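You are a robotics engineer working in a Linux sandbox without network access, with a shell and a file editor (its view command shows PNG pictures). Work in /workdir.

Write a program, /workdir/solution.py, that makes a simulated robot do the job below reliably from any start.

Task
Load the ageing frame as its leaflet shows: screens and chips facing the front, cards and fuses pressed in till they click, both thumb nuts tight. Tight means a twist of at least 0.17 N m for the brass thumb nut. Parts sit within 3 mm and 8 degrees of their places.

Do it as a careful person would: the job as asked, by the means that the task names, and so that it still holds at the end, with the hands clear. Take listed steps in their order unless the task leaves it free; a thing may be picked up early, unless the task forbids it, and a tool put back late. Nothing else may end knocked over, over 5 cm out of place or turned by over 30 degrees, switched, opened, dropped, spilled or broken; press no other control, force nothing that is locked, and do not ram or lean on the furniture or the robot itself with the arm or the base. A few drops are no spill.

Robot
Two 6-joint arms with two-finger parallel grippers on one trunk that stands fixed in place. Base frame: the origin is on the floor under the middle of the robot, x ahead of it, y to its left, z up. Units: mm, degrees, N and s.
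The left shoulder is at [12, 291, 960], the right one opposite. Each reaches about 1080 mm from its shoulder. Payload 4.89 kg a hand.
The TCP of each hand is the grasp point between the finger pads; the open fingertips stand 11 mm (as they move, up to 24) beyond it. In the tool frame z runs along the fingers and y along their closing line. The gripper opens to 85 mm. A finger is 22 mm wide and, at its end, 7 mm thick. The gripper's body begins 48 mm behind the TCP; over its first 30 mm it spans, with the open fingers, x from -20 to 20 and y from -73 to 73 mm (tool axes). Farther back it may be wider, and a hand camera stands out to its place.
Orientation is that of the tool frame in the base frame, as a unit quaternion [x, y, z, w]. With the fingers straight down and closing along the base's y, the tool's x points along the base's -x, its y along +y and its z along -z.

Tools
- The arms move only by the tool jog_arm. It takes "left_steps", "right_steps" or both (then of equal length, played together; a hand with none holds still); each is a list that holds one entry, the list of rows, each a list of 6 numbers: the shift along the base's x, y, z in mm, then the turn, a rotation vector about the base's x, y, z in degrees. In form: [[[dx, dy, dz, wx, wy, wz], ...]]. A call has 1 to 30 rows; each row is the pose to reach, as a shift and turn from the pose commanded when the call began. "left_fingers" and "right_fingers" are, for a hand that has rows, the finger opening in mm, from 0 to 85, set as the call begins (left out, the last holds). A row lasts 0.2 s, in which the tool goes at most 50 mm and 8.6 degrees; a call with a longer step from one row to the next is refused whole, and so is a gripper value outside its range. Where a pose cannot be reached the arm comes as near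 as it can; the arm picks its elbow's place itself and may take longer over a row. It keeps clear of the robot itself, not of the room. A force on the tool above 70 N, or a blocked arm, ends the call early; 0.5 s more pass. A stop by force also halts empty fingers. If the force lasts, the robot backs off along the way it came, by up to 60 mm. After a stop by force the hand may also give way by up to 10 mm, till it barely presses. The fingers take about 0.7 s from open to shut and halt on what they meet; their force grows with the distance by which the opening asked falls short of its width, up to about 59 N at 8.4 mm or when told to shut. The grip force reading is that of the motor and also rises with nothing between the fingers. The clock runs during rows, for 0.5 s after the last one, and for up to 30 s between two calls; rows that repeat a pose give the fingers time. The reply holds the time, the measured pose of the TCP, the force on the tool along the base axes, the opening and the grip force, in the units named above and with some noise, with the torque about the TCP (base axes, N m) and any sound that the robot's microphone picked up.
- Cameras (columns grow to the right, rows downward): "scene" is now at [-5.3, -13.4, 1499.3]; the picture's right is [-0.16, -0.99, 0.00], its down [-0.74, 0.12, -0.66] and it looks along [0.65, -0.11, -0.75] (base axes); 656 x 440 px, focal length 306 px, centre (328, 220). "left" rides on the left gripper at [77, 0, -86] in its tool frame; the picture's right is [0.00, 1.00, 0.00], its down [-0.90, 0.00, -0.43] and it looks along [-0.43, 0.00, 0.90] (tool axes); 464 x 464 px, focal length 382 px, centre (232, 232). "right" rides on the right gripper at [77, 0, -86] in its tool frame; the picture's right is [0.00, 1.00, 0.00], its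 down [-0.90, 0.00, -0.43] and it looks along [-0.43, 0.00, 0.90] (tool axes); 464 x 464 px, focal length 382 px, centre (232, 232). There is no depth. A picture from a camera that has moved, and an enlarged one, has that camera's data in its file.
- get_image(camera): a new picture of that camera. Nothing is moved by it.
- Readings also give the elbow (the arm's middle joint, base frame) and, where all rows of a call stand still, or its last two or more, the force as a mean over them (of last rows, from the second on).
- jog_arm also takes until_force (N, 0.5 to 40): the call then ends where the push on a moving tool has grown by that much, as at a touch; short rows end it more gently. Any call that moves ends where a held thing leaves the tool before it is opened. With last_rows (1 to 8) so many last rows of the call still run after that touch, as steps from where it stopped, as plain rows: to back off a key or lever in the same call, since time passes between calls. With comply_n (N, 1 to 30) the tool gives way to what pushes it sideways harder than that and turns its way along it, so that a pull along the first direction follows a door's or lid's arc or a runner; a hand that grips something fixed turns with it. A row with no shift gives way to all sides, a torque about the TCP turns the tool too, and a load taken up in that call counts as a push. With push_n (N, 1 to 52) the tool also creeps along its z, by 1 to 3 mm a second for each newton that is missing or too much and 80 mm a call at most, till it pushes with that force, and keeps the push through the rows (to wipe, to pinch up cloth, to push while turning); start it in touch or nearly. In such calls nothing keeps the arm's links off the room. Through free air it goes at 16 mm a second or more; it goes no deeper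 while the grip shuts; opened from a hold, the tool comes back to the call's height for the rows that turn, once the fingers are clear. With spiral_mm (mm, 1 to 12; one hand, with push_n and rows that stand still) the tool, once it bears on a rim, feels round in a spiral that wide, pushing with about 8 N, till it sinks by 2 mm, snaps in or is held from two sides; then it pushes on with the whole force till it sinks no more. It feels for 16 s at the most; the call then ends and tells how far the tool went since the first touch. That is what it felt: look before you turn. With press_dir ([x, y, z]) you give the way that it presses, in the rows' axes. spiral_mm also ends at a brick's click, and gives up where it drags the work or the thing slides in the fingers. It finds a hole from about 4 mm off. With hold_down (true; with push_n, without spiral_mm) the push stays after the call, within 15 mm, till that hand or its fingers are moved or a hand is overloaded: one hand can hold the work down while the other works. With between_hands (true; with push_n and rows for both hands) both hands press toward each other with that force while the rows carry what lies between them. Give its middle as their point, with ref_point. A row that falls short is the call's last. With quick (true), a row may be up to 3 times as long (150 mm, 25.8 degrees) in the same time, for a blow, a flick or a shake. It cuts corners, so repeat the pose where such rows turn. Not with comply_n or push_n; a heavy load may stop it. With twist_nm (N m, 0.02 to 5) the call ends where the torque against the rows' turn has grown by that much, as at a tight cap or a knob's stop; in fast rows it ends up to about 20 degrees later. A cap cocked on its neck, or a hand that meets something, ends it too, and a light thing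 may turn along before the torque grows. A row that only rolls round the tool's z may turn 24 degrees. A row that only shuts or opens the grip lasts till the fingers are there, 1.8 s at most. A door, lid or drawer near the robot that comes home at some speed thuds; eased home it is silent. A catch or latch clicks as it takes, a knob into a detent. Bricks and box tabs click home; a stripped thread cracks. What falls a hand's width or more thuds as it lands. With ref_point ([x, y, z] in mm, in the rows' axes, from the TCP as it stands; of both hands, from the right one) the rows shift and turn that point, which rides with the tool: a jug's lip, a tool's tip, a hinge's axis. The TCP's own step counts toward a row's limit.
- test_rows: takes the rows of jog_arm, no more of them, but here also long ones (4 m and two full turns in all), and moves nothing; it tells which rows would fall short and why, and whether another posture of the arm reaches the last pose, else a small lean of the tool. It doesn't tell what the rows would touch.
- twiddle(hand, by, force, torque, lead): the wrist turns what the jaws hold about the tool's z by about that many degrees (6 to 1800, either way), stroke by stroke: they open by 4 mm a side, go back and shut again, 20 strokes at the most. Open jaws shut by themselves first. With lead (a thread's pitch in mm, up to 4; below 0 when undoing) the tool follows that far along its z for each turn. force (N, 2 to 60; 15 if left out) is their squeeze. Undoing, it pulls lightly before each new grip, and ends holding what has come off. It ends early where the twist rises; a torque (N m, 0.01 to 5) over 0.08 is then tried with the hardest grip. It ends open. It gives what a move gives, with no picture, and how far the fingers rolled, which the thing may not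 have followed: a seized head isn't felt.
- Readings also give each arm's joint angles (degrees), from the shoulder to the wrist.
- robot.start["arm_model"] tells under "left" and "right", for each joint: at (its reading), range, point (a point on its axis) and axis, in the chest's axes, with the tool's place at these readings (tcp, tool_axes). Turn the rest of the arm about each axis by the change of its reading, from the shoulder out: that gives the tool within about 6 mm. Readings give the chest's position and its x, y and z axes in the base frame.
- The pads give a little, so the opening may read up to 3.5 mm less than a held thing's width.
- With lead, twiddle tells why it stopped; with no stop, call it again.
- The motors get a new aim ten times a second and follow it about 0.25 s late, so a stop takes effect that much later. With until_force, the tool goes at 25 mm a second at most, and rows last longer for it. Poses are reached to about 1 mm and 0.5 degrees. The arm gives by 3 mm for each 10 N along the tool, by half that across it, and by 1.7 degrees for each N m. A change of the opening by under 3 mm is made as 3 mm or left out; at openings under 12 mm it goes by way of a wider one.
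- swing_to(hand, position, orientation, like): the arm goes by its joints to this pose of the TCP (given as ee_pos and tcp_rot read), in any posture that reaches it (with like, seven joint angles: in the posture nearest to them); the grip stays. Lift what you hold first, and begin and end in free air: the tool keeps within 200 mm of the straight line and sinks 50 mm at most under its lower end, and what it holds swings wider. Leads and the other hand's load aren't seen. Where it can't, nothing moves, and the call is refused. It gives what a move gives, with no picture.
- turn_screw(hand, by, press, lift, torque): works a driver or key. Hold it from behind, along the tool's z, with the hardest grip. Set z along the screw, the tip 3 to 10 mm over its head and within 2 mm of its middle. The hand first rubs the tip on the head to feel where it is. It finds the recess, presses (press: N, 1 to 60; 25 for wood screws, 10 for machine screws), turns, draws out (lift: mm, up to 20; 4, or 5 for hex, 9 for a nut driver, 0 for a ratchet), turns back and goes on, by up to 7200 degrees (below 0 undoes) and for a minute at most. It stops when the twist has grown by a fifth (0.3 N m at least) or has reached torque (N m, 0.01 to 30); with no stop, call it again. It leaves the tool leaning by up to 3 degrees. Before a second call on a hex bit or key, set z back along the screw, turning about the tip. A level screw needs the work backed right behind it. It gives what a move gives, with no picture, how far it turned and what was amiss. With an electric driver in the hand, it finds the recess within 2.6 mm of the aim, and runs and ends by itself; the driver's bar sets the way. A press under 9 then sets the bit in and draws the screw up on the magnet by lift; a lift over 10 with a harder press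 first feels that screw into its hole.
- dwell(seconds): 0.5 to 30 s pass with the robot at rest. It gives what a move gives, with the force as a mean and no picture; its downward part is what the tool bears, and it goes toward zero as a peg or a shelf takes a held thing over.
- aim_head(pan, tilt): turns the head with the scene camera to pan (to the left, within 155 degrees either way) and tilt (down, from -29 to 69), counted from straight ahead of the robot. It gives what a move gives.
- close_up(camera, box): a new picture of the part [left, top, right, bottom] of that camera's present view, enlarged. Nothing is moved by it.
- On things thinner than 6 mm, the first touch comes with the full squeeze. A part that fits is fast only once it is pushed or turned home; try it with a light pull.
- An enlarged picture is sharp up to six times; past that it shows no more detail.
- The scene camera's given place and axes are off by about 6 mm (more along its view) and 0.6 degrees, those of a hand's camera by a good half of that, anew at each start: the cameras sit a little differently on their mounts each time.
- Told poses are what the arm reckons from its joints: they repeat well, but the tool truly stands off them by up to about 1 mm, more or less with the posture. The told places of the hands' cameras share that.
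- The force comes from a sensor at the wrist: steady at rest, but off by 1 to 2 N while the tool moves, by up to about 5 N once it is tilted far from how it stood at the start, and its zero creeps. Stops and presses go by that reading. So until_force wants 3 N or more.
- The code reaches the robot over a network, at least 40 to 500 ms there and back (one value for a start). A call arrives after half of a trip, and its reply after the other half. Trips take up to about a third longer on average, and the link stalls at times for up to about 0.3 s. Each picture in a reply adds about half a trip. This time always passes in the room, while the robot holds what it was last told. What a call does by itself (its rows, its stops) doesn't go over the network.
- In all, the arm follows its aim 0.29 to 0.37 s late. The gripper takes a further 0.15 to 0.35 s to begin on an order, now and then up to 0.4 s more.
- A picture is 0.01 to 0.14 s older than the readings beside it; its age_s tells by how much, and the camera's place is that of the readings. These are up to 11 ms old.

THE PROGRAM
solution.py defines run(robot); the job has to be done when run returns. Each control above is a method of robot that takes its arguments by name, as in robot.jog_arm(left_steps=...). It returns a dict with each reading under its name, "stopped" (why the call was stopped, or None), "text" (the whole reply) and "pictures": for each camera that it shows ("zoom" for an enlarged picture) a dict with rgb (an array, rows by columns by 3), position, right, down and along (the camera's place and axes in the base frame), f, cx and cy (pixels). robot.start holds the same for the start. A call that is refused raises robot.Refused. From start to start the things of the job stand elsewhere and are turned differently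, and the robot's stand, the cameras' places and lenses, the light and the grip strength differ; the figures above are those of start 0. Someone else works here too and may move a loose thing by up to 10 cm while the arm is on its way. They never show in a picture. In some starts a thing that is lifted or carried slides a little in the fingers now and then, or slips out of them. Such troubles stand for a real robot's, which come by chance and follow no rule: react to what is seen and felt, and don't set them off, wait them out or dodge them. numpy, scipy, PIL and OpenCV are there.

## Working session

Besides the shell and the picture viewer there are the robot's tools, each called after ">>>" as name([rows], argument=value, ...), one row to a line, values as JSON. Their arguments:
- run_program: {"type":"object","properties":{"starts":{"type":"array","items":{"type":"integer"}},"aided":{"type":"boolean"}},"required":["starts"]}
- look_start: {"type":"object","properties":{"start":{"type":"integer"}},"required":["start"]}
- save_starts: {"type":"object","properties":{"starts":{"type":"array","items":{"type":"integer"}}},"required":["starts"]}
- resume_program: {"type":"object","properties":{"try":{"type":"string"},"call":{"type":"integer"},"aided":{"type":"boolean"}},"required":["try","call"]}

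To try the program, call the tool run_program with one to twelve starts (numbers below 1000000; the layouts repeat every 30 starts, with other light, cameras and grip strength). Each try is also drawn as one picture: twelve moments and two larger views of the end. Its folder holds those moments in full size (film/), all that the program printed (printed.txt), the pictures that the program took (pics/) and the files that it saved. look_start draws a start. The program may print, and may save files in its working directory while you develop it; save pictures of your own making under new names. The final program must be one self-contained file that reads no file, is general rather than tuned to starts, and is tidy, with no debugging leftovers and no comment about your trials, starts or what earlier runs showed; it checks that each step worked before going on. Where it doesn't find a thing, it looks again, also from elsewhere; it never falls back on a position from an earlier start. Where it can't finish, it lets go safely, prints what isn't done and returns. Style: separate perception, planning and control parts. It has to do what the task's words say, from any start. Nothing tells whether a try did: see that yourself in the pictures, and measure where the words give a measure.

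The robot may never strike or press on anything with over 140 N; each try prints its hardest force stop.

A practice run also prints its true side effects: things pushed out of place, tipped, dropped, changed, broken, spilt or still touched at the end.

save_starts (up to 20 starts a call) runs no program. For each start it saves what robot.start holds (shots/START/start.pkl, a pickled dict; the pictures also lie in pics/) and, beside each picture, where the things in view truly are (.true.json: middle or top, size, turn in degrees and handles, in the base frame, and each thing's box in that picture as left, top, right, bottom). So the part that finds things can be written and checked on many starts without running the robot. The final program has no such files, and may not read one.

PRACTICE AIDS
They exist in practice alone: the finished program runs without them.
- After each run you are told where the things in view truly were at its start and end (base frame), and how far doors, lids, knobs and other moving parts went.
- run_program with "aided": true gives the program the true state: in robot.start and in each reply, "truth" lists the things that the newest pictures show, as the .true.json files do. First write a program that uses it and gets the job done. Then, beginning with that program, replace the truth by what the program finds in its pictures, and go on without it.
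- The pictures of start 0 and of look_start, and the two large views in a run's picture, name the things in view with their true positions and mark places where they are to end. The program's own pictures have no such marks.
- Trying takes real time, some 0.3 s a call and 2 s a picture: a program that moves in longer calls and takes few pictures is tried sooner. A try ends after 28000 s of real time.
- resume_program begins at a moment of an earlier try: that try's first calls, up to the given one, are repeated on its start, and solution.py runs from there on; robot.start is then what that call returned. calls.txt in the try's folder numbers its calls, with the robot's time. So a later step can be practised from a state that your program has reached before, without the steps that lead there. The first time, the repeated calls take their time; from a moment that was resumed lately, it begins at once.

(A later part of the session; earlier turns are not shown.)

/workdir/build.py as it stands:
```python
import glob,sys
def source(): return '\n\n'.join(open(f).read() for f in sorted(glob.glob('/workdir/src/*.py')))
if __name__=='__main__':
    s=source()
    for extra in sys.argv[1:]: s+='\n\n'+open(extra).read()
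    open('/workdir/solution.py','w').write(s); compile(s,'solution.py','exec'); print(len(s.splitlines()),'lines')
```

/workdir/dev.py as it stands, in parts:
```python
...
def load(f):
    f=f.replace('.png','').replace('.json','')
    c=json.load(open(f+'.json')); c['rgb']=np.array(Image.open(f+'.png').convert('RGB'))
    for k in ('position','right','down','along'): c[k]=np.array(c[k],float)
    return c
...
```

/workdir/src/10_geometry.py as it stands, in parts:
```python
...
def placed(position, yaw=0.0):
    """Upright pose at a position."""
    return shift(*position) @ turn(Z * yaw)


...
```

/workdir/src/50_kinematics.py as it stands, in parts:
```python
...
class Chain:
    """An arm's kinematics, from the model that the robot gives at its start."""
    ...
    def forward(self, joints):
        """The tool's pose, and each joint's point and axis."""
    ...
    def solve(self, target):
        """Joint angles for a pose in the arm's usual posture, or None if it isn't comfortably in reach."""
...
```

```bash
cd /workdir; cat src/30_outline.py
```

```text
# ======================================================================================================
# Perception
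# ======================================================================================================

HUES = {"red": (0.0, 11.0), "brown": (21.0, 9.5), "brass": (41.0, 9.0),
        "green": (134.0, 30.0), "blue": (-138.0, 22.0), "purple": (-85.0, 26.0)}
EDGE_STEP = 0.15


def white_balanced(rgb):
    """Scales the colour channels so that the greyish parts of the picture are grey."""
    pixels = rgb[::4, ::4].reshape(-1, 3)
    level, gain = pixels.mean(1), np.ones(3, np.float32)
    for limit in (0.25, 0.12):
        greyish = (np.ptp(pixels * gain, axis=1) < limit * (level + 10)) & (level > 40) & (level < 235)
        if greyish.sum() > 100:
            gain = pixels[greyish].mean() / pixels[greyish].mean(0)
    return rgb * gain


def cue_image(rgb, name):
    """Picture that is high on things of one colour, or on light or dark things."""
    if name in ("light", "dark"):
        return np.log(rgb.mean(2) + 10) * (1 if name == "light" else -1)
    red, green, blue = np.moveaxis(rgb, 2, 0)
    a, b = red - (green + blue) / 2, 0.866 * (green - blue)
    hue, width = HUES[name]
    strength = np.clip((np.hypot(a, b) / (rgb.max(2) + 8) - 0.08) / 0.27, 0, 1)
    return strength * np.exp(-(wrapped(np.degrees(np.arctan2(b, a)) - hue) / width) ** 4)


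class View:
    """A picture with its camera: x to the picture's right, y down, z along the line of sight."""

    def __init__(self, picture, mount=None):
        self.rgb = white_balanced(cv2.GaussianBlur(np.asarray(picture["rgb"], np.float32), (0, 0), 0.8))
        axes = np.column_stack([picture[name] for name in ("right", "down", "along")])
        self.told = np.eye(4)
        self.told[:3, :3] = Rotation.from_matrix(axes).as_matrix()
        self.told[:3, 3] = picture["position"]
        self.pose = self.told if mount is None else self.told @ mount
        self.f = float(picture["f"])
        self.centre = np.array([picture["cx"], picture["cy"]], float)
        self.size = np.array(self.rgb.shape[1::-1])
        self.blind = []
        self.cues = {}

    @property
    def eye(self):
        return self.pose[:3, 3]

    def project(self, points, pose=None):
        """Pixel coordinates, with the middle of the first pixel at (0, 0)."""
        pose = self.pose if pose is None else pose
        local = (np.asarray(points, float) - pose[:3, 3]) @ pose[:3, :3]
        return self.centre - 0.5 + self.f * local[..., :2] / np.maximum(local[..., 2:], 1.0)

    def on_plane(self, pixels, height):
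        """Where the rays of these pixels meet a level plane."""
        slopes = (np.asarray(pixels, float) + 0.5 - self.centre) / self.f
        rays = np.concatenate([slopes, np.ones(slopes.shape[:-1] + (1,))], -1) @ self.pose[:3, :3].T
        return self.eye + rays * (height - self.eye[2]) / np.minimum(rays[..., 2:], -1e-3)

    def scale_at(self, point):
        """Pixels per mm at a point."""
        return self.f / max(float((point - self.eye) @ self.pose[:3, 2]), 1.0)

    def shows(self, pixels, margin=2.0):
        return np.all((pixels > margin) & (pixels < self.size - 1 - margin), -1)

    def cue(self, name):
        if name not in self.cues:
            self.cues[name] = cue_image(self.rgb, name).astype(np.float32)
        return self.cues[name]

    def hull(self, solid):
        """Corners of a convex solid's outline, as indices and as pixels."""
        pixels = self.project(solid)
        order = cv2.convexHull(pixels.astype(np.float32), returnPoints=False).ravel()
        return order, pixels[order]

    def silhouette(self, solids):
        mask = np.zeros(self.rgb.shape[:2], np.uint8)
        for solid in solids:
            corners = np.clip(self.hull(solid)[1], -4000, 4000)
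            cv2.fillConvexPoly(mask, np.round(corners * 16).astype(np.int32), 1, shift=4)
        return mask > 0


def sample(image, pixels):
    return ndimage.map_coordinates(image, [pixels[..., 1], pixels[..., 0]], order=1, mode="nearest")


def outward_normals(corners):
    sides = np.roll(corners, -1, 0) - corners
    normals = np.column_stack([sides[:, 1], -sides[:, 0]])
    return normals / np.maximum(np.linalg.norm(normals, axis=1, keepdims=True), 1e-9)


def within(corners, pixels, margin):
    normals = outward_normals(corners)
    return np.all(pixels @ normals.T - np.sum(corners * normals, 1) < margin, 1)


def outline_samples(view, solids, hiding, spacing=4.0):
    """Points on the joint outline of convex solids: two corner indices, the share between them, the normal."""
    hulls = [view.hull(solid) for solid in solids]
    covers = [view.hull(solid)[1] for solid in list(hiding) + view.blind]
    starts = np.cumsum([0] + [len(solid) for solid in solids])
    found = []
    for k, (order, corners) in enumerate(hulls):
        following, normals = np.roll(np.arange(len(order)), -1), outward_normals(corners)
        spans = np.linalg.norm(corners[following] - corners, axis=1)
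        counts = np.clip(np.round(spans / spacing), 1, 60).astype(int) * (spans > 1.0)
        side = np.repeat(np.arange(len(order)), counts)
        if not len(side):
            continue
        share = np.concatenate([(np.arange(n) + 0.5) / max(n, 1) for n in counts])
        pixels = corners[side] + share[:, None] * (corners[following[side]] - corners[side])
        keep = view.shows(pixels, 4.0)
        for j, (_, other) in enumerate(hulls):
            if j != k:
                keep &= ~within(other, pixels + 1.5 * normals[side], 0.5)
        for cover in covers:
            keep &= ~within(cover, pixels, 3.0)
        found.append(np.column_stack([starts[k] + order[side], starts[k] + order[following[side]],
                                      share, normals[side]])[keep])
    found = np.concatenate(found) if found else np.zeros((0, 5))
    return found[:, 0].astype(int), found[:, 1].astype(int), found[:, 2:3], found[:, 3:5]


def steepest_fall(profiles, offsets, weights):
    """Offset and size of the steepest fall in each profile; the offsets lie half a pixel apart."""
    fall = profiles[:, :-4] - profiles[:, 4:]
    best = np.argmax(fall[:, 1:-1] * weights[3:-3], 1) + 1
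    rows = np.arange(len(best))
    before, peak, after = fall[rows, best - 1], fall[rows, best], fall[rows, best + 1]
    fraction = np.clip(0.5 * (before - after) / np.minimum(before - 2 * peak + after, -1e-6), -1, 1)
    return offsets[2:-2][best] + 0.5 * fraction, peak


def find_edges(view, cue, pixels, normals, reach):
    """Looks along each normal for the place where the cue falls. Gives its offset and whether it is clear."""
    across = normals[:, None, ::-1] * (1, -1)

    def profiles(image, middles, offsets):
        lines = middles[:, None] + offsets[None, :, None] * normals[:, None]
        return sum(sample(image, lines + k * across) for k in (-1.2, 0.0, 1.2)) / 3

    offsets = np.arange(-reach - 2.0, reach + 2.01, 0.5)
    rough, fall = steepest_fall(profiles(view.cue(cue), pixels, offsets), offsets,
                                np.exp(-0.5 * (offsets / (reach + 1.0)) ** 2))
    offsets = np.arange(-3.5, 3.51, 0.5)
    colours = np.stack([profiles(view.rgb[..., c], pixels + rough[:, None] * normals, offsets)
                        for c in range(3)], -1)
    contrast = colours[:, :4].mean(1) - colours[:, -4:].mean(1)
    fine, _ = steepest_fall(np.einsum("nkc,nc->nk", colours, contrast), offsets, np.ones(len(offsets)))
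    return rough + fine, fall > EDGE_STEP


class Fit:
    """Result of an outline fit: its values, the share of the outline that was found, and the misfit in mm."""

    def __init__(self, values, support, misfit, count):
        self.values, self.support, self.misfit, self.count = values, support, misfit, count


def fit_outline(views, shape, start, spread, cue, reaches, hiding=(), camera=None):
    """Moves a model till its outline lies on the edges in the pictures.

    shape(values) gives the model's convex solids, camera(values, view) the pose of a camera that depends
    on the values too. spread is the doubt about each starting value, reaches are the search ranges in mm.
    """
    start, spread = np.asarray(start, float), np.asarray(spread, float)
    values, fit = start.copy(), Fit(start, 0.0, np.inf, 0)
    for reach in reaches:
        solids = shape(values)
        corners = np.concatenate(solids)
        marks, sought = [], 0
        for view in views:
            if camera:
                view.pose = camera(values, view)
            first, second, share, normals = outline_samples(view, solids, hiding)
            if not len(first):
                continue
            points = corners[first] + share * (corners[second] - corners[first])
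            pixels, scale = view.project(points), view.scale_at(points.mean(0))
            offsets, clear = find_edges(view, cue, pixels, normals, max(reach * scale, 2.0))
            targets = np.sum(pixels * normals, 1) + offsets
            marks.append((view, first[clear], second[clear], share[clear], normals[clear], targets[clear], scale))
            sought += len(first)
        if sum(len(mark[1]) for mark in marks) < 12:
            return Fit(values, 0.0, np.inf, 0)

        def misses(trial):
            moved = np.concatenate(shape(trial))
            return np.concatenate([
                (np.sum(view.project(moved[a] + t * (moved[b] - moved[a]), camera(trial, view) if camera else None)
                        * n, 1) - target) / scale for view, a, b, t, n, target, scale in marks])

        tolerance = max(0.25 * reach, 0.2)
        for _ in range(4):
            miss = misses(values)
            slopes = np.column_stack([(misses(values + 0.01 * unit) - miss) / 0.01 for unit in np.eye(len(values))])
            weights = 1 / (1 + (miss / tolerance) ** 2) / (4 * tolerance) ** 2
            values = values - np.linalg.solve(slopes.T @ (slopes * weights[:, None]) + np.diag(spread ** -2.0),
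                                              slopes.T @ (weights * miss) + (values - start) / spread ** 2)
        miss = np.abs(misses(values))
        fit = Fit(values, float(np.sum(miss < 0.7)) / sought, float(np.median(miss)), len(miss))
    if camera:
        for view in views:
            view.pose = camera(values, view)
    return fit
```

```bash
cd /workdir; cat src/40_finding.py src/50_kinematics.py
```

```text
def find_frame(view, centre, radius, yaws, cell=3.0):
    """Rough pose of the frame: matches its white top and black sockets in the view from above."""
    def cells(half):
        return np.arange(-half, half + 0.1, cell)

    xs, ys = np.meshgrid(cells(FRAME_HALF[0] + 12), cells(FRAME_HALF[1] + 12))
    template = np.where((abs(xs) < FRAME_HALF[0]) & (abs(ys) < FRAME_HALF[1]), 0.0, -0.7)
    for socket in SOCKETS:
        low, high = socket.min(0), socket.max(0)
        template[(xs > low[0]) & (xs < high[0]) & (ys > low[1]) & (ys < high[1])] = -1.5
    template = cv2.GaussianBlur(template.astype(np.float32), (0, 0), 1.0)
    xs, ys = np.meshgrid(cells(FRAME_HALF[0] + 12 + radius), cells(FRAME_HALF[1] + 12 + radius))
    grid = np.stack([xs, ys, np.full(xs.shape, 2.0)], -1)
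    best_score, best_pose = -1.0, None
    for yaw in yaws:
        pose = placed(centre, yaw)
        pixels = view.project(carry(pose, grid)).astype(np.float32)
        above = cv2.remap(view.cue("light"), pixels, None, cv2.INTER_LINEAR, borderMode=cv2.BORDER_REPLICATE)
        _, score, _, (column, row) = cv2.minMaxLoc(cv2.matchTemplate(above, template, cv2.TM_CCOEFF_NORMED))
        if score > best_score:
            best_score, best_pose = score, pose @ shift(column * cell - radius, row * cell - radius)
    return best_pose, best_score


def calibrate_on_frame(views, frame, frame_spread, mount_spread, hiding=()):
    """Fits the frame's pose and the error of a camera's told place to the sockets' outlines."""
    def frame_at(values):
        return frame @ placed(values[:3], values[3])

    spread = np.r_[frame_spread, [mount_spread[0]] * 3, [mount_spread[1]] * 3]
    fit = fit_outline(views, lambda values: carried(frame_at(values), SOCKETS), np.zeros(10), spread, "dark",
                      (7, 5, 4, 3, 2, 1, 1), hiding, lambda values, view: view.told @ nudge(values[4:]))
    return frame_at(fit.values), nudge(fit.values[4:]), fit


def match_part(view, kind, evidence, anchor, stances, bench):
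    """Best place for a part round a pixel. evidence is 1 on its colour, -1 off it and 0 where hidden."""
    best_score, best_pose = -1.0, None
    for stance in stances:
        rise = carry(stance, kind.middle)[2]
        spot = view.on_plane(anchor, bench.height + rise)
        spot = view.on_plane(anchor, bench.support(spot) + rise)
        pose = shift(*(spot - carry(stance, kind.middle))) @ stance
        outlines = [view.hull(solid)[1] for solid in carried(pose, kind.coloured)]
        low, high = np.concatenate(outlines).min(0), np.concatenate(outlines).max(0)
        coarse = max(1, int(length(high - low) / 70))
        border = max(2, int(2.5 * view.scale_at(spot) / coarse))
        corner = np.floor(low / coarse).astype(int) - border
        body = np.zeros(np.ceil(high / coarse).astype(int)[::-1] + border + 1 - corner[::-1], np.uint8)
        for outline in outlines:
            cv2.fillConvexPoly(body, np.round(((outline + 0.5) / coarse - 0.5 - corner) * 16).astype(np.int32), 1,
                               shift=4)
        ring = cv2.dilate(body, np.ones((2 * border + 1,) * 2, np.uint8)) - body
        template = (body / max(body.sum(), 1) - 0.4 * ring / max(ring.sum(), 1)).astype(np.float32)
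        slack = int(0.6 * max(body.shape))
        to_window = np.array([[1 / coarse, 0, 0.5 / coarse - 0.5 - corner[0] + slack],
                              [0, 1 / coarse, 0.5 / coarse - 0.5 - corner[1] + slack]])
        window = cv2.warpAffine(evidence, to_window, (body.shape[1] + 2 * slack, body.shape[0] + 2 * slack))
        _, score, _, peak = cv2.minMaxLoc(cv2.matchTemplate(window, template, cv2.TM_CCORR))
        if score / 1.4 > best_score:
            found = view.on_plane(anchor + (np.array(peak) - slack) * coarse, spot[2])
            best_score, best_pose = score / 1.4, shift(*(found - spot)) @ pose
    return best_pose, best_score


def find_parts(view, kind, bench, ignore=()):
    """Rough poses of the parts of one kind in a picture, with how well each matches."""
    hidden = view.silhouette(view.blind + list(ignore))
    colour = (view.cue(kind.cue) > 0.5) & ~hidden
    evidence = np.where(hidden, 0, np.where(colour, 1, -1)).astype(np.float32)
    untried, found = colour.copy(), []
    sides = np.sort(np.ptp(np.concatenate(kind.coloured), axis=0))
    for _ in range(30):
        labels, count = ndimage.label(untried)
        if not count:
            break
        blob = labels == 1 + np.argmax(np.bincount(labels.ravel())[1:])
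        pixels = np.argwhere(blob)[:, ::-1]
        anchor = pixels[np.argmin(np.linalg.norm(pixels - pixels.mean(0), axis=1))].astype(float)
        spot = view.on_plane(anchor, bench.height + kind.middle[2])
        area = len(pixels) / view.scale_at(spot) ** 2
        if area < 0.2 * sides[2] * max(min(sides[1], 20), 8) * (0.3 if kind is DISPLAY else 1):
            break
        pose, score = None, 0.0
        if bench.is_work_area(spot) and area < 12 * sides[2] * sides[1]:
            pose, score = match_part(view, kind, evidence, anchor, bench.stances(kind, spot), bench)
        if score > 0.5:
            found.append((pose, score))
            body = view.silhouette(carried(pose, kind.coloured))
            evidence[body] = -0.2
            body = ndimage.binary_dilation(body, iterations=2)
            untried &= ~(body if (body & blob).any() else blob)
        else:
            untried &= ~blob
    return found


def refine_part(views, kind, pose, spread, hiding=(), reaches=(5, 3, 2, 1, 1)):
    """Exact pose of a part. spread is the doubt about its shift and turn along its own axes."""
    pivot = shift(*kind.middle)

    def pose_at(values):
        return pose @ pivot @ nudge(values) @ inverse(pivot)

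    fit = fit_outline(views, lambda values: carried(pose_at(values), kind.coloured), np.zeros(6), spread,
                      kind.cue, reaches, list(hiding) + (carried(pose, kind.plain) if kind is CRADLE else []))
    return pose_at(fit.values), fit


class Thing:
    """One part, where it was last seen."""

    def __init__(self, kind, pose):
        self.kind, self.pose, self.fitted = kind, pose, False

    @property
    def middle(self):
        return carry(self.pose, self.kind.middle)

    def solids(self):
        return carried(self.pose, self.kind.bulk)


class Bench:
    """What is known of the bench: the frame, the racks that are screwed down beside it, and the parts."""

    RACKS = ((FUSE_RACK, 200.6, -87.6), (CARD_RACK, 213.5, 86.4), (DISPLAY_RACK, -239.9, -87.0))
    AREA = ((-520, 330), (-260, 440))
    LEAFLETS = [box((-235, 640), (205 + 0.55 * z, 470), (z - FRAME_HEIGHT, z + 25 - FRAME_HEIGHT))
                for z in range(0, 300, 25)]

    def __init__(self, frame):
        self.frame = frame
        self.things = []

    @property
    def height(self):
        return self.frame[2, 3] - FRAME_HEIGHT

    def local(self, point):
        return carry(inverse(self.frame), point)

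    def at(self, x, y, z=0.0):
        return self.frame @ shift(x, y, z)

    def racks(self):
        return [solid for rack, x, y in self.RACKS for solid in carried(self.at(x, y, -FRAME_HEIGHT), rack)]

    def fixtures(self):
        top = block(0, 0, 3000, 3000, (-FRAME_HEIGHT - 40, -FRAME_HEIGHT))
        return carried(self.frame, [top, FRAME_BODY] + SOCKETS + STUDS + PEGS + self.LEAFLETS) + self.racks()

    def obstacles(self, but=()):
        return self.fixtures() + [solid for thing in self.things if thing not in but for solid in thing.solids()]

    def is_work_area(self, point):
        x, y, _ = self.local(point)
        (left, right), (front, back) = self.AREA
        return left < x < right and front < y < back and not (x > -195 and y > 215)

    def rack_under(self, point):
        x, y, _ = self.local(point)
        for rack, rack_x, rack_y in self.RACKS:
            if np.all(np.abs((x - rack_x, y - rack_y)) < rack[0].max(0)[:2]):
                return rack
        return None

    def support(self, point):
        """Height of the surface under a point."""
        if np.all(np.abs(self.local(point)[:2]) < FRAME_HALF):
            return self.frame[2, 3]
        return self.height + (RACK_FLOOR if self.rack_under(point) else 0.0)

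    def stances(self, kind, point):
        """Ways in which a part may rest at a point, as poses with the origin on the supporting surface."""
        square = turn(Z * yaw_of(self.frame))
        if kind in (PATTERN_CARD, DRIVER_CARD, DISPLAY):
            return [square]
        if kind is NUT:
            return [np.eye(4)]
        step = {BAR: 2.0, CRADLE: 6.0, FUSE: 12.0}[kind]
        spins = [square @ turn(Z * yaw) for yaw in np.arange(0, kind.period, step)]
        if kind is FUSE:
            lying = [spin @ shift(z=2.5) @ turn(X * 90.0) for spin in spins]
            return lying + ([square @ shift(z=1.0)] if self.rack_under(point) is FUSE_RACK else [])
        return spins

    def loose(self, kind):
        return [thing for thing in self.things if thing.kind is kind and not thing.fitted]

    def update(self, view, kinds=KINDS):
        """Takes in what a picture shows of the loose parts."""
        for kind in kinds:
            others = [solid for thing in self.things if thing.fitted for solid in thing.solids()]
            if kind is DISPLAY:
                others += [solid for thing in self.loose(BAR) for solid in thing.solids()]
            for pose, _ in find_parts(view, kind, self, others):
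                seen = Thing(kind, pose)
                known = [thing for thing in self.loose(kind) if length(thing.middle - seen.middle) < 16]
                if not known:
                    self.things.append(seen)
# ======================================================================================================
# Planning
# ======================================================================================================

class Chain:
    """An arm's kinematics, from the model that the robot gives at its start."""

    ELBOW_RESERVE, END_RESERVE = 9.0, 7.0

    def __init__(self, start, side):
        model = start["arm_model"][side]
        chest = np.eye(4)
        chest[:3, :3], chest[:3, 3] = np.array(start["chest axes"]).T, start["chest position"]
        self.used = [k for k, (low, high) in enumerate(model["range"]) if high > low]
        self.home = np.array(model["at"])[self.used]
        self.limits = np.array(model["range"])[self.used]
        self.points = carry(chest, np.array(model["point"])[self.used])
        self.axes = np.array(model["axis"])[self.used] @ chest[:3, :3].T
        self.axes /= np.linalg.norm(self.axes, axis=1, keepdims=True)
        self.crosses = [np.cross(np.eye(3), axis) for axis in self.axes]
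        tool = shift(*model["tcp"])
        tool[:3, :3] = Rotation.from_matrix(np.array(model["tool_axes"]).T).as_matrix()
        self.tool = chest @ tool

    def forward(self, joints):
        """The tool's pose, and each joint's point and axis."""
        pose, link, points, axes = np.eye(4), np.eye(4), [], []
        for point, axis, cross, angle in zip(self.points, self.axes, self.crosses, np.radians(joints - self.home)):
            points.append(pose[:3, :3] @ point + pose[:3, 3])
            axes.append(pose[:3, :3] @ axis)
            link[:3, :3] = np.eye(3) + np.sin(angle) * cross + (1 - np.cos(angle)) * cross @ cross
            link[:3, 3] = point - link[:3, :3] @ point
            pose = pose @ link
        return pose @ self.tool, np.array(points), np.array(axes)

    def bearing(self, point):
        return float(np.degrees(np.arctan2(*(point - self.points[0])[1::-1])))

    def solve(self, target):
        """Joint angles for a pose in the arm's usual posture, or None if it isn't comfortably in reach."""
        wrist = carry(target, (0, 0, -242))
        if length(wrist - self.points[0]) > 960:
            return None
        joints = self.home.copy()
        joints[0] += self.axes[0, 2] * (self.bearing(wrist) - self.bearing(self.tool[:3, 3]))
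        relative = inverse(self.forward(joints)[0]) @ target
        roll = np.degrees(np.arctan2(relative[1, 0] - relative[0, 1], relative[0, 0] + relative[1, 1]))
        joints[5] += roll * np.sign(self.axes[5] @ self.tool[:3, 2])
        for _ in range(30):
            pose, points, axes = self.forward(joints)
            miss = step_between(pose, target) * (1, 1, 1, 4, 4, 4)
            if length(miss) < 0.3:
                joints[5] = wrapped(joints[5])
                room = np.minimum(joints - self.limits[:, 0], self.limits[:, 1] - joints)
                usual = joints[2] > self.limits[2, 0] + self.ELBOW_RESERVE and 20 < joints[4] < 160
                return joints if usual and room.min() > self.END_RESERVE else None
            slopes = np.hstack([np.radians(np.cross(axes, pose[:3, 3] - points)), 4 * axes]).T
            change = np.linalg.solve(slopes.T @ slopes + 0.003 * np.eye(6), slopes.T @ miss)
            joints += change * min(1.0, 25 / np.abs(change).max())
            joints[2] = max(joints[2], 3.0)
        return None


def box_frames(solids):
    """Middles, axes and half sizes of boxes that are given by their corners."""
    corners = np.array(solids)
    edges = corners[:, [4, 2, 1]] - corners[:, :1]
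    sizes = np.linalg.norm(edges, axis=2)
    return corners.mean(1), edges / sizes[..., None], sizes / 2


def clearance(first, second, enough=40.0):
    """Smallest gap between two sets of boxes, by their separating axes; below 0 where they overlap."""
    if not len(first) or not len(second):
        return enough
    (middle_a, axes_a, half_a), (middle_b, axes_b, half_b) = box_frames(first), box_frames(second)
    corners_a, corners_b = np.array(first), np.array(second)
    apart = np.maximum(corners_a.min(1)[:, None] - corners_b.max(1), corners_b.min(1) - corners_a.max(1)[:, None])
    a, b = np.nonzero(apart.max(2) < enough)
    if not len(a):
        return enough
    crossed = np.cross(axes_a[a][:, :, None], axes_b[b][:, None]).reshape(-1, 9, 3)
    sizes = np.linalg.norm(crossed, axis=2, keepdims=True)
    axes = np.concatenate([axes_a[a], axes_b[b], np.where(sizes > 0.05, crossed / np.maximum(sizes, 0.05), Z)], 1)
    gaps = np.abs(np.einsum("nkc,nc->nk", axes, middle_a[a] - middle_b[b]))
    for box_axes, half in ((axes_a[a], half_a[a]), (axes_b[b], half_b[b])):
        gaps -= np.einsum("nkj,nj->nk", np.abs(np.einsum("nkc,njc->nkj", axes, box_axes)), half)
    return float(min(gaps.max(1).min(), enough))
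```

```bash
cd /workdir; cat dev.py; cat lib0.py; cat sheet.py rsheet.py; ls runs runs/* | head -80; ls shots/0 shots/0/pics start0 start0/pics
```

```text
import json,glob,numpy as np,cv2
from PIL import Image
from scipy.spatial.transform import Rotation as Rot
U=np.array([1,-1,0])/2**.5; V=np.array([1,1,0])/2**.5; Z=np.array([0,0,1.])
def load(f):
    f=f.replace('.png','').replace('.json','')
    c=json.load(open(f+'.json')); c['rgb']=np.array(Image.open(f+'.png').convert('RGB'))
    for k in ('position','right','down','along'): c[k]=np.array(c[k],float)
    return c
def proj(c,P):
    d=np.asarray(P,float)-c['position']; z=d@c['along']
    return np.stack([c['cx']+c['f']*(d@c['right'])/z,c['cy']+c['f']*(d@c['down'])/z],-1)
def rectify(c,o,a,b,ra,rb,s):
    A,B=np.meshgrid(np.arange(ra[0],ra[1],1/s),np.arange(rb[1],rb[0],-1/s))
    q=proj(c,np.array(o)+A[...,None]*a+B[...,None]*b).astype(np.float32)-.5
    return cv2.remap(c['rgb'],q[...,0],q[...,1],cv2.INTER_CUBIC)
def grid(im,ra,rb,s,step=10,lab=20):
    im=im.copy()
    for a in range(int(np.ceil(ra[0]/step))*step,int(ra[1]),step):
        x=int(round((a-ra[0])*s)); cv2.line(im,(x,0),(x,8),(255,0,0),1)
        if a%lab==0: cv2.putText(im,str(a),(x-8,20),0,.35,(255,0,0),1)
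        for b in range(int(np.ceil(rb[0]/step))*step,int(rb[1]),step):
            y=int(round((rb[1]-b)*s)); cv2.circle(im,(x,y),1,(255,0,255),-1)
    for b in range(int(np.ceil(rb[0]/step))*step,int(rb[1]),step):
        y=int(round((rb[1]-b)*s)); cv2.line(im,(0,y),(8,y),(255,0,0),1)
        if b%lab==0: cv2.putText(im,str(b),(10,y+4),0,.35,(255,0,0),1)
    return im
def save(im,f='tmp/a.png'): Image.fromarray(im).save(f)
def draw(view,solids,col=(255,255,0),im=None,k=2,hiding=(),G=None):
    if im is None: im=cv2.resize(np.clip(view.rgb*min(3,150/np.percentile(view.rgb,70)),0,255).astype(np.uint8),None,fx=k,fy=k,interpolation=cv2.INTER_CUBIC)
    for s in solids:
        c=(np.clip(view.hull(s)[1],-3000,3000)+.5)*k-.5
        cv2.polylines(im,[np.round(c*16).astype(np.int32)],True,col,1,cv2.LINE_AA,4)
    return im
def tile(ims,cols,f='tmp/a.png',rot=True):
    ims=[np.ascontiguousarray(i[::-1,::-1]) if rot else i for i in ims]
    h=max(i.shape[0] for i in ims); w=max(i.shape[1] for i in ims)
    S=np.zeros((h*((len(ims)+cols-1)//cols),w*cols,3),np.uint8)
    for k,i in enumerate(ims): S[k//cols*h:k//cols*h+i.shape[0],k%cols*w:k%cols*w+i.shape[1]]=i
    save(S,f)
import numpy as np, pickle
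from scipy.spatial.transform import Rotation as Rot
R0=np.diag([-1.,1,-1])
def Rz(a): return Rot.from_euler('z',a,degrees=True).as_matrix()
def down(yaw,pitch=0,roll=0):
    return Rz(yaw)@R0@Rot.from_euler('y',pitch,degrees=True).as_matrix()@Rot.from_euler('x',roll,degrees=True).as_matrix()
CAM=np.array([77.,0,-86]); ALONG=np.array([-.43,0,.9]); ALONG/=np.linalg.norm(ALONG)
class B:
    def __init__(s,robot): s.robot=robot; s.r=robot.start
    def pose(s,h): return np.array(s.r[h+'_ee_pos'],float), Rot.from_quat(s.r[h+'_tcp_rot']).as_matrix()
    def move(s,h,p,R=None,step=45,fingers=None,hold=0,**kw):
        p0,Ra=s.pose(h)
        if R is None: R=Ra
        d=np.array(p)-p0; w=np.degrees(Rot.from_matrix(R@Ra.T).as_rotvec())
        n=int(max(1,np.ceil(np.linalg.norm(d)/step),np.ceil(np.linalg.norm(w)/8.3)))
        rows=[list(np.r_[d,w]*(i+1)/n) for i in range(n)]
        rows+=[rows[-1]]*hold
        a={h+'_steps':[rows[:30]]}
        if fingers is not None: a[h+'_fingers']=fingers
        s.r=s.robot.jog_arm(**a,**kw)
        if len(rows)>30 and not s.r['stopped']: return s.move(h,p,R,step,fingers,hold,**kw)
        return s.r
    def look(s,h,target,dist,R):
        c=np.array(target)-R@ALONG*dist
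        return s.move(h,c-R@CAM,R,hold=1)
    def zoom(s,h,z,c=(232,232)):
        k=232/z
        return s.robot.close_up(camera=h,box=[c[0]-k,c[1]-k,c[0]+k,c[1]+k])['pictures']['zoom']
U=np.array([1,-1,0])/2**.5; V=np.array([1,1,0])/2**.5; Z=np.array([0,0,1.])
import sys
from PIL import Image, ImageDraw
def sheet(files,out,cols,size=None,labels=None):
    ims=[Image.open(f).convert('RGB') if isinstance(f,str) else f for f in files]
    if size: ims=[i.resize((size,int(i.height*size/i.width)),Image.LANCZOS) for i in ims]
    w=max(i.width for i in ims);h=max(i.height for i in ims)
    rows=(len(ims)+cols-1)//cols
    S=Image.new('RGB',(w*cols,h*rows))
    for k,i in enumerate(ims):
        S.paste(i,(k%cols*w,k//cols*h))
        t=labels[k] if labels else (files[k].split('/')[-1] if isinstance(files[k],str) else str(k))
        ImageDraw.Draw(S).text((k%cols*w+3,k//cols*h+3),t,fill=(255,0,0))
    S.save(out)
if __name__=='__main__':
    sheet(sys.argv[4:],sys.argv[1],int(sys.argv[2]),int(sys.argv[3]) or None)
import sys,glob
from PIL import Image
from sheet import sheet
# usage: out cols size files...   (turned by 180 degrees)
fs=sys.argv[4:]
sheet([Image.open(f).convert('RGB').rotate(180) for f in fs],sys.argv[1],int(sys.argv[2]),int(sys.argv[3]) or None,[f.split('/')[-1] for f in fs])
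runs:
002_start1
003_start0
005_start0
006_start0
007_start0
008_start0
009_start0

runs/002_start1:
pics

runs/003_start0:
calls.txt
film
film.png
pics
printed.txt
solution.py

runs/005_start0:
calls.txt
film
film.png
pics
printed.txt
solution.py

runs/006_start0:
calls.txt
film
film.png
pics
printed.txt
solution.py

runs/007_start0:
calls.txt
film
film.png
pics
printed.txt
solution.py

runs/008_start0:
calls.txt
film
film.png
pics
printed.txt
solution.py

runs/009_start0:
calls.txt
film
film.png
pics
printed.txt
solution.py
shots/0:
pics
start.pkl

shots/0/pics:
000_left.json
000_left.png
000_left.true.json
000_right.json
000_right.png
000_right.true.json
000_scene.json
000_scene.png
000_scene.true.json

start0:
pics

start0/pics:
000_left.json
000_left.png
000_right.json
000_right.png
000_scene.json
000_scene.png
```

View /workdir/start0/pics/000_scene.png

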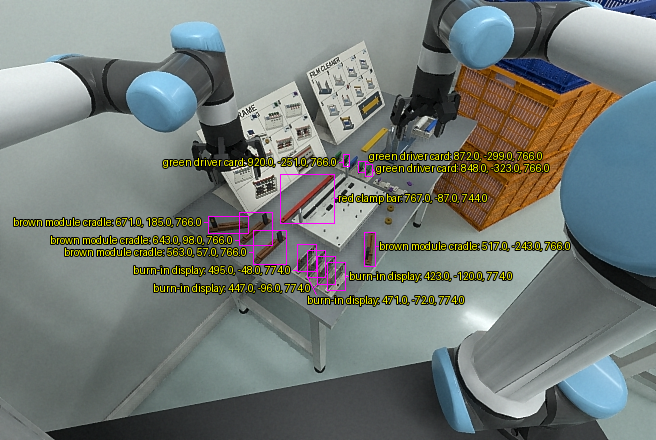

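```bash
cd /workdir; for r in 003 005 006 007 008 009; do echo $r; ls runs/${r}_start0/pics/*.png | wc -l; done; ls pics tmp | head -80; cat shots/0/pics/000_scene.true.json | head -c 2500
```

```text
003
14
005
13
006
15
007
9
008
19
009
15
pics:

tmp:
a.png
b.png
{"time_s": 0.0, "things": [{"name": "brown module cradle", "centre": [517.0, -243.0, 766.0], "size": [122.0, 20.0, 52.0], "yaw": 160.0, "tilt": 0, "foot_top_z": [740.0, 792.0], "box": [364, 232, 375, 266]}, {"name": "burn-in display", "centre": [423.0, -120.0, 774.0], "size": [84.0, 60.0, 2.0], "yaw": -45.0, "tilt": 90, "foot_top_z": [744.0, 804.0], "box": [327, 262, 345, 290]}, {"name": "brown module cradle", "centre": [563.0, 57.0, 766.0], "size": [122.0, 20.0, 52.0], "yaw": -47.0, "tilt": 0, "foot_top_z": [740.0, 792.0], "box": [253, 230, 286, 264]}, {"name": "burn-in display", "centre": [447.0, -96.0, 774.0], "size": [84.0, 60.0, 2.0], "yaw": -45.0, "tilt": 90, "foot_top_z": [744.0, 804.0], "box": [317, 256, 335, 284]}, {"name": "brown module cradle", "centre": [671.0, 185.0, 766.0], "size": [122.0, 20.0, 52.0], "yaw": 90.0, "tilt": 0, "foot_top_z": [740.0, 792.0], "box": [208, 216, 248, 233]}, {"name": "burn-in display", "centre": [471.0, -72.0, 774.0], "size": [84.0, 60.0, 2.0], "yaw": -45.0, "tilt": 90, "foot_top_z": [744.0, 804.0], "box": [307, 250, 325, 277]}, {"name": "brown module cradle", "centre": [643.0, 98.0, 766.0], "size": [122.0, 20.0, 52.0], "yaw": -47.0, "tilt": 0, "foot_top_z": [740.0, 792.0], "box": [239, 212, 272, 245]}, {"name": "burn-in display", "centre": [495.0, -48.0, 774.0], "size": [84.0, 60.0, 2.0], "yaw": -45.0, "tilt": 90, "foot_top_z": [744.0, 804.0], "box": [297, 244, 316, 271]}, {"name": "red clamp bar", "centre": [767.0, -87.0, 744.0], "size": [286.0, 16.0, 8.0], "yaw": -46.0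, "tilt": 0, "foot_top_z": [740.0, 748.0], "box": [280, 174, 334, 223]}, {"name": "purple blade fuse", "centre": [693.0, -394.0, 743.0], "size": [19.0, 5.0, 19.0], "yaw": 154.0, "tilt": 90, "foot_top_z": [740.0, 745.0]}, {"name": "green driver card", "centre": [848.0, -323.0, 766.0], "size": [34.0, 8.0, 44.0], "yaw": -45.0, "tilt": 3, "foot_top_z": [744.0, 788.0], "box": [365, 164, 372, 176]}, {"name": "purple blade fuse", "centre": [779.0, -467.0, 743.0], "size": [19.0, 5.0, 19.0], "yaw": -172.0, "tilt": 90, "foot_top_z": [740.0, 745.0]}, {"name": "green driver card", "centre": [872.0, -299.0, 766.0], "size": [34.0, 8.0, 44.0], "yaw": -45.0, "tilt": 3, "foot_top_z": [744.0, 788.0], "box": [358, 161, 365, 172]}, {"name": "purple blade fuse", "centre": [757.0, -383.0, 747.0], "size": [19.0, 5.0, 19.0], "yaw": -42.0, "tilt": 90, "foot_top_z": [744.0, 749.0]}, {"name": "green driver card", "centre": [920.0, -251.0, 766.0], "size": [34.0, 8.0, 44.0], "y
```

```bash
cd /workdir; python3 rsheet.py tmp/a.png 4 400 $(ls runs/005_start0/pics/*.png | head -16); cat runs/005_start0/calls.txt | head -50
```

```text
1 2.0 s jog_arm
2 4.0 s jog_arm
3 6.5 s jog_arm
4 6.7 s get_image
5 7.0 s close_up
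6 7.3 s close_up
7 7.6 s close_up
8 7.8 s close_up
9 8.1 s close_up
10 8.4 s close_up
11 8.7 s close_up
12 9.0 s close_up
13 9.3 s close_up
```

```bash
cd /workdir; python3 rsheet.py tmp/a.png 5 340 $(ls runs/006_start0/pics/*.png | tail -12) $(ls runs/007_start0/pics/*.png | tail -6);  python3 sheet.py tmp/b.png 4 420 $(ls runs/003_start0/pics/*.png | tail -11)
```

```text
(no output)
```

View /workdir/tmp/a.png

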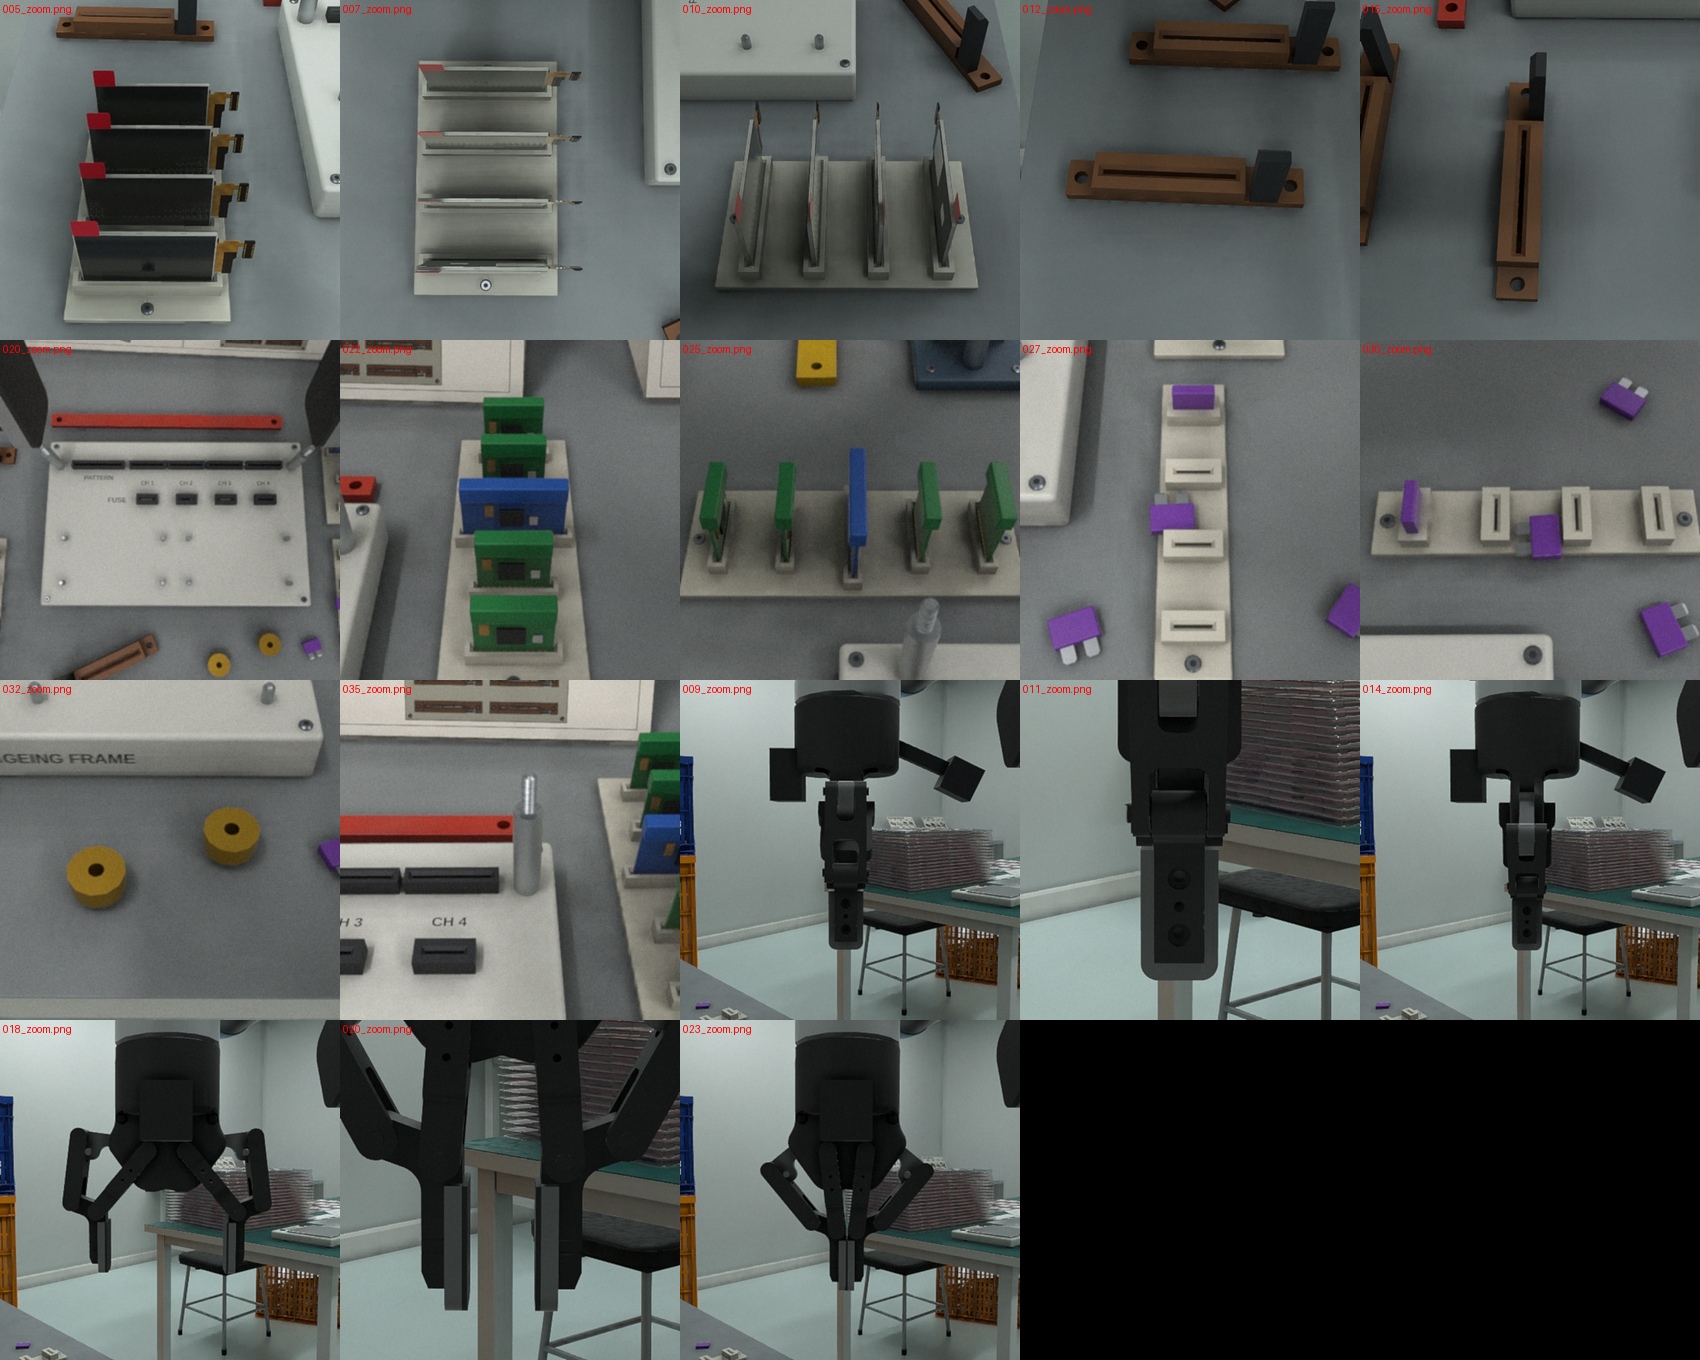

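View /workdir/tmp/b.png

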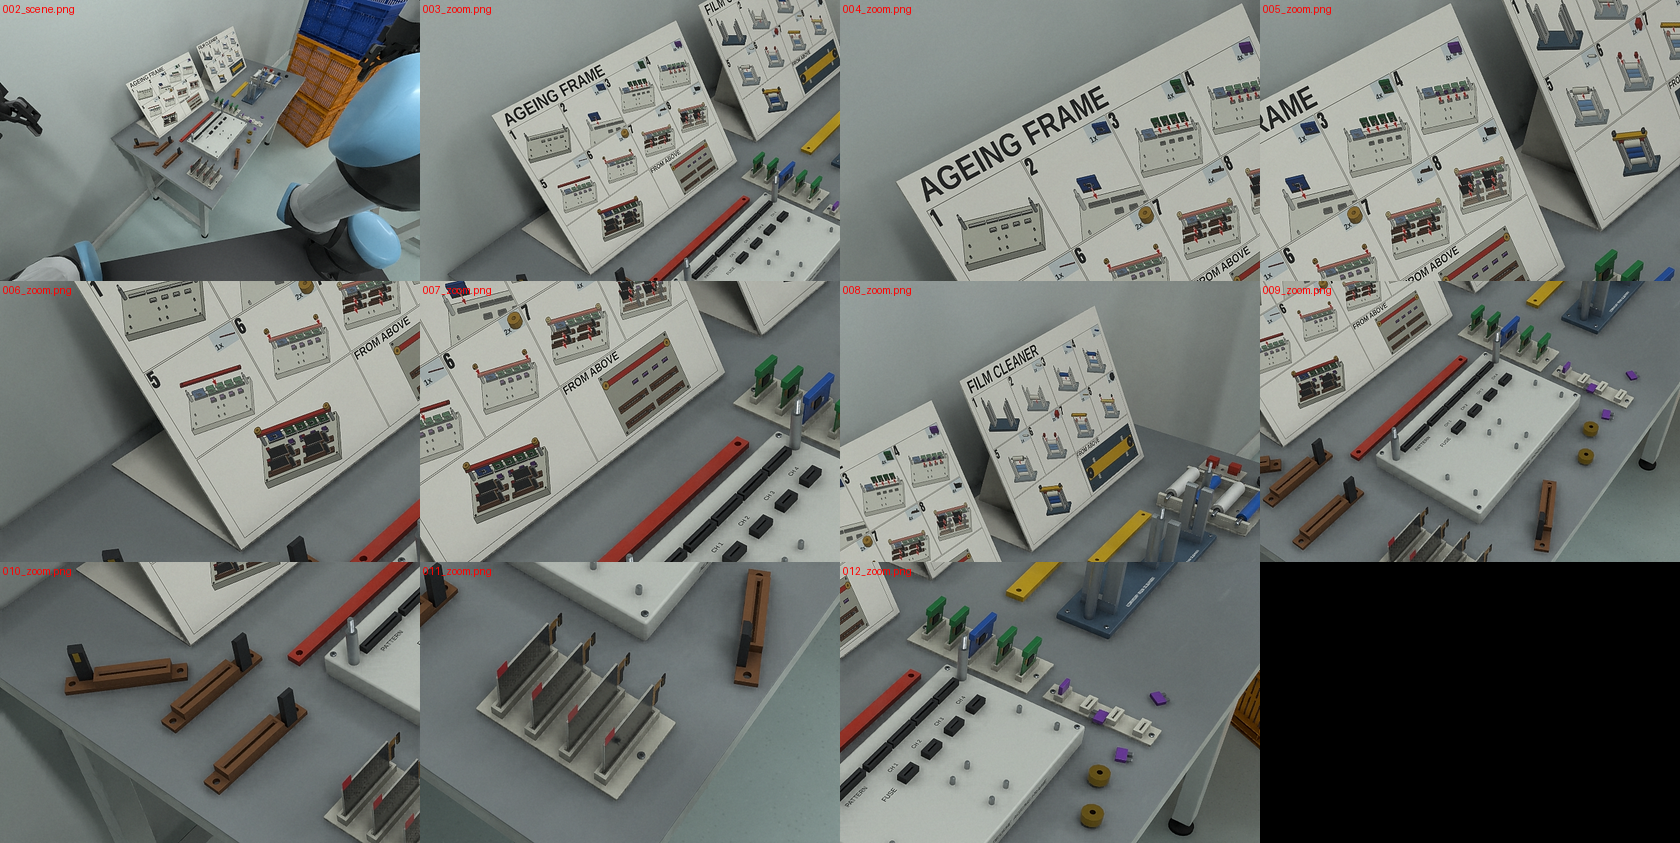

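```bash
cd /workdir; cat > tmp/t.py <<'E'
import pickle,sys,time
sys.path.insert(0,'/workdir')
import build
exec(build.source())
np.set_printoptions(precision=1,suppress=True)
s=pickle.load(open('shots/0/start.pkl','rb'))
print([k for k in s]); print(s['text'][:1500])
for side in ('right','left'):
    c=Chain(s,side); print(c.limits.T, c.home)
    T=placed([680,-190,790],-45)@FINGERS_DOWN
    t=time.time(); j=c.solve(T); print(time.time()-t,j)
    p,pts,ax=c.forward(j); print(np.c_[pts,ax*100])
E
python3 tmp/t.py; cat runs/009_start0/printed.txt | tail -30 | cut -c1-600
```

```text
['stopped', 'text', 'time_s', 'left_ee_pos', 'left_tcp_rot', 'left_ft_force', 'left_moment', 'left_grip_width', 'left_gripper_force', 'left_joint angles', 'left_elbow', 'right_ee_pos', 'right_tcp_rot', 'right_ft_force', 'right_moment', 'right_grip_width', 'right_gripper_force', 'right_joint angles', 'right_elbow', 'chest position', 'chest axes', 'head pan, tilt', 'pictures', 'arm_model']
time_s: 0.0
left_ee_pos: [552.4, 94.0, 1042.6]
left_tcp_rot: [0.001, 1.0, 0.0, 0.0]
left_ft_force: [0.0, 0.0, 0.0]
left_moment: [0.0, 0.0, 0.0]
left_grip_width: 85.3
left_gripper_force: 0.0
left_joint angles: [20.4, 12.7, 0.0, 90.5, 103.2, 90.0, 20.3]
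left_elbow: [144.8, 381.0, 1375.1]
right_ee_pos: [573.7, -337.2, 1096.5]
right_tcp_rot: [0.002, 1.0, 0.001, 0.0]
right_ft_force: [0.0, 0.0, 0.0]
right_moment: [0.0, 0.0, 0.0]
right_grip_width: 85.3
right_gripper_force: 0.2
right_joint angles: [-5.8, 1.8, 0.0, 95.0, 96.8, 89.9, -5.6]
right_elbow: [74.0, -414.0, 1384.9]
chest position: [-0.1, 0.0, 960.1]
chest axes: [[1.0, -0.0002, 0.0], [0.0002, 1.0, 0.0], [0.0, 0.0, 1.0]]
head pan, tilt: [-9.4, 48.8]
[[-170.  -95.    2.  -66. -170. -175.]
 [ 170.  112.  164.  273.  170.  175.]] [-5.8  1.8 95.  96.8 89.9 -5.6]
0.0033304691314697266 [  8.7  37.5  95.  132.5  90.   53.7]
[[  59.8 -420.   960.1    0.     0.   100. ]
 [  39.1 -283.6  960.1  -15.    98.9    0. ]
 [ 314.8 -374.1 1297.1  -15.    98.9    0. ]
 [ 600.4 -330.7 1032.    15.   -98.9   -0. ]
 [ 581.2 -205.1 1032.   -98.9  -15.    -0. ]
 [ 680.1 -190.   932.    -0.     0.  -100. ]]
[[-170.  -95.    2.  -66. -170. -175.]
 [ 170.  112.  164.  273.  170.  175.]] [ 20.4  12.7  90.5 103.2  90.   20.3]
0.002832651138305664 [ 35.7  64.4  42.  106.5  90.   -9.3]
[[  60.   420.   960.1    0.     0.  -100. ]
 [ -20.5  307.8  960.1   58.3   81.2    0. ]
 [ 367.4  190.7 1143.4   58.3   81.2   -0. ]
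 [ 672.8  -28.5 1032.1  -58.3  -81.2   -0. ]
 [ 598.7 -131.6 1032.1   81.2  -58.3   -0. ]
 [ 679.9 -190.   932.1   -0.     0.   100. ]]
/workdir/runs/009_start0 True
right [517, -243, 760] short
brown module cradle ([122.0, 20.0, 52.0], [643.0, 98.0, 766.0], -47.0, {'foot_top_z': [740.0, 792.0]})
burn-in display ([84.0, 60.0, 2.0], [495.0, -48.0, 774.0], -45.0, {'foot_top_z': [744.0, 804.0]})
red clamp bar ([286.0, 16.0, 8.0], [767.0, -87.0, 744.0], -46.0, {'foot_top_z': [740.0, 748.0]})
purple blade fuse ([19.0, 5.0, 19.0], [800.0, -353.0, 755.0], -45.0, {'foot_top_z': [745.0, 764.0]})
green driver card ([34.0, 8.0, 44.0], [920.0, -251.0, 766.0], -45.0, {'foot_top_z': [744.0, 788.0]})
```

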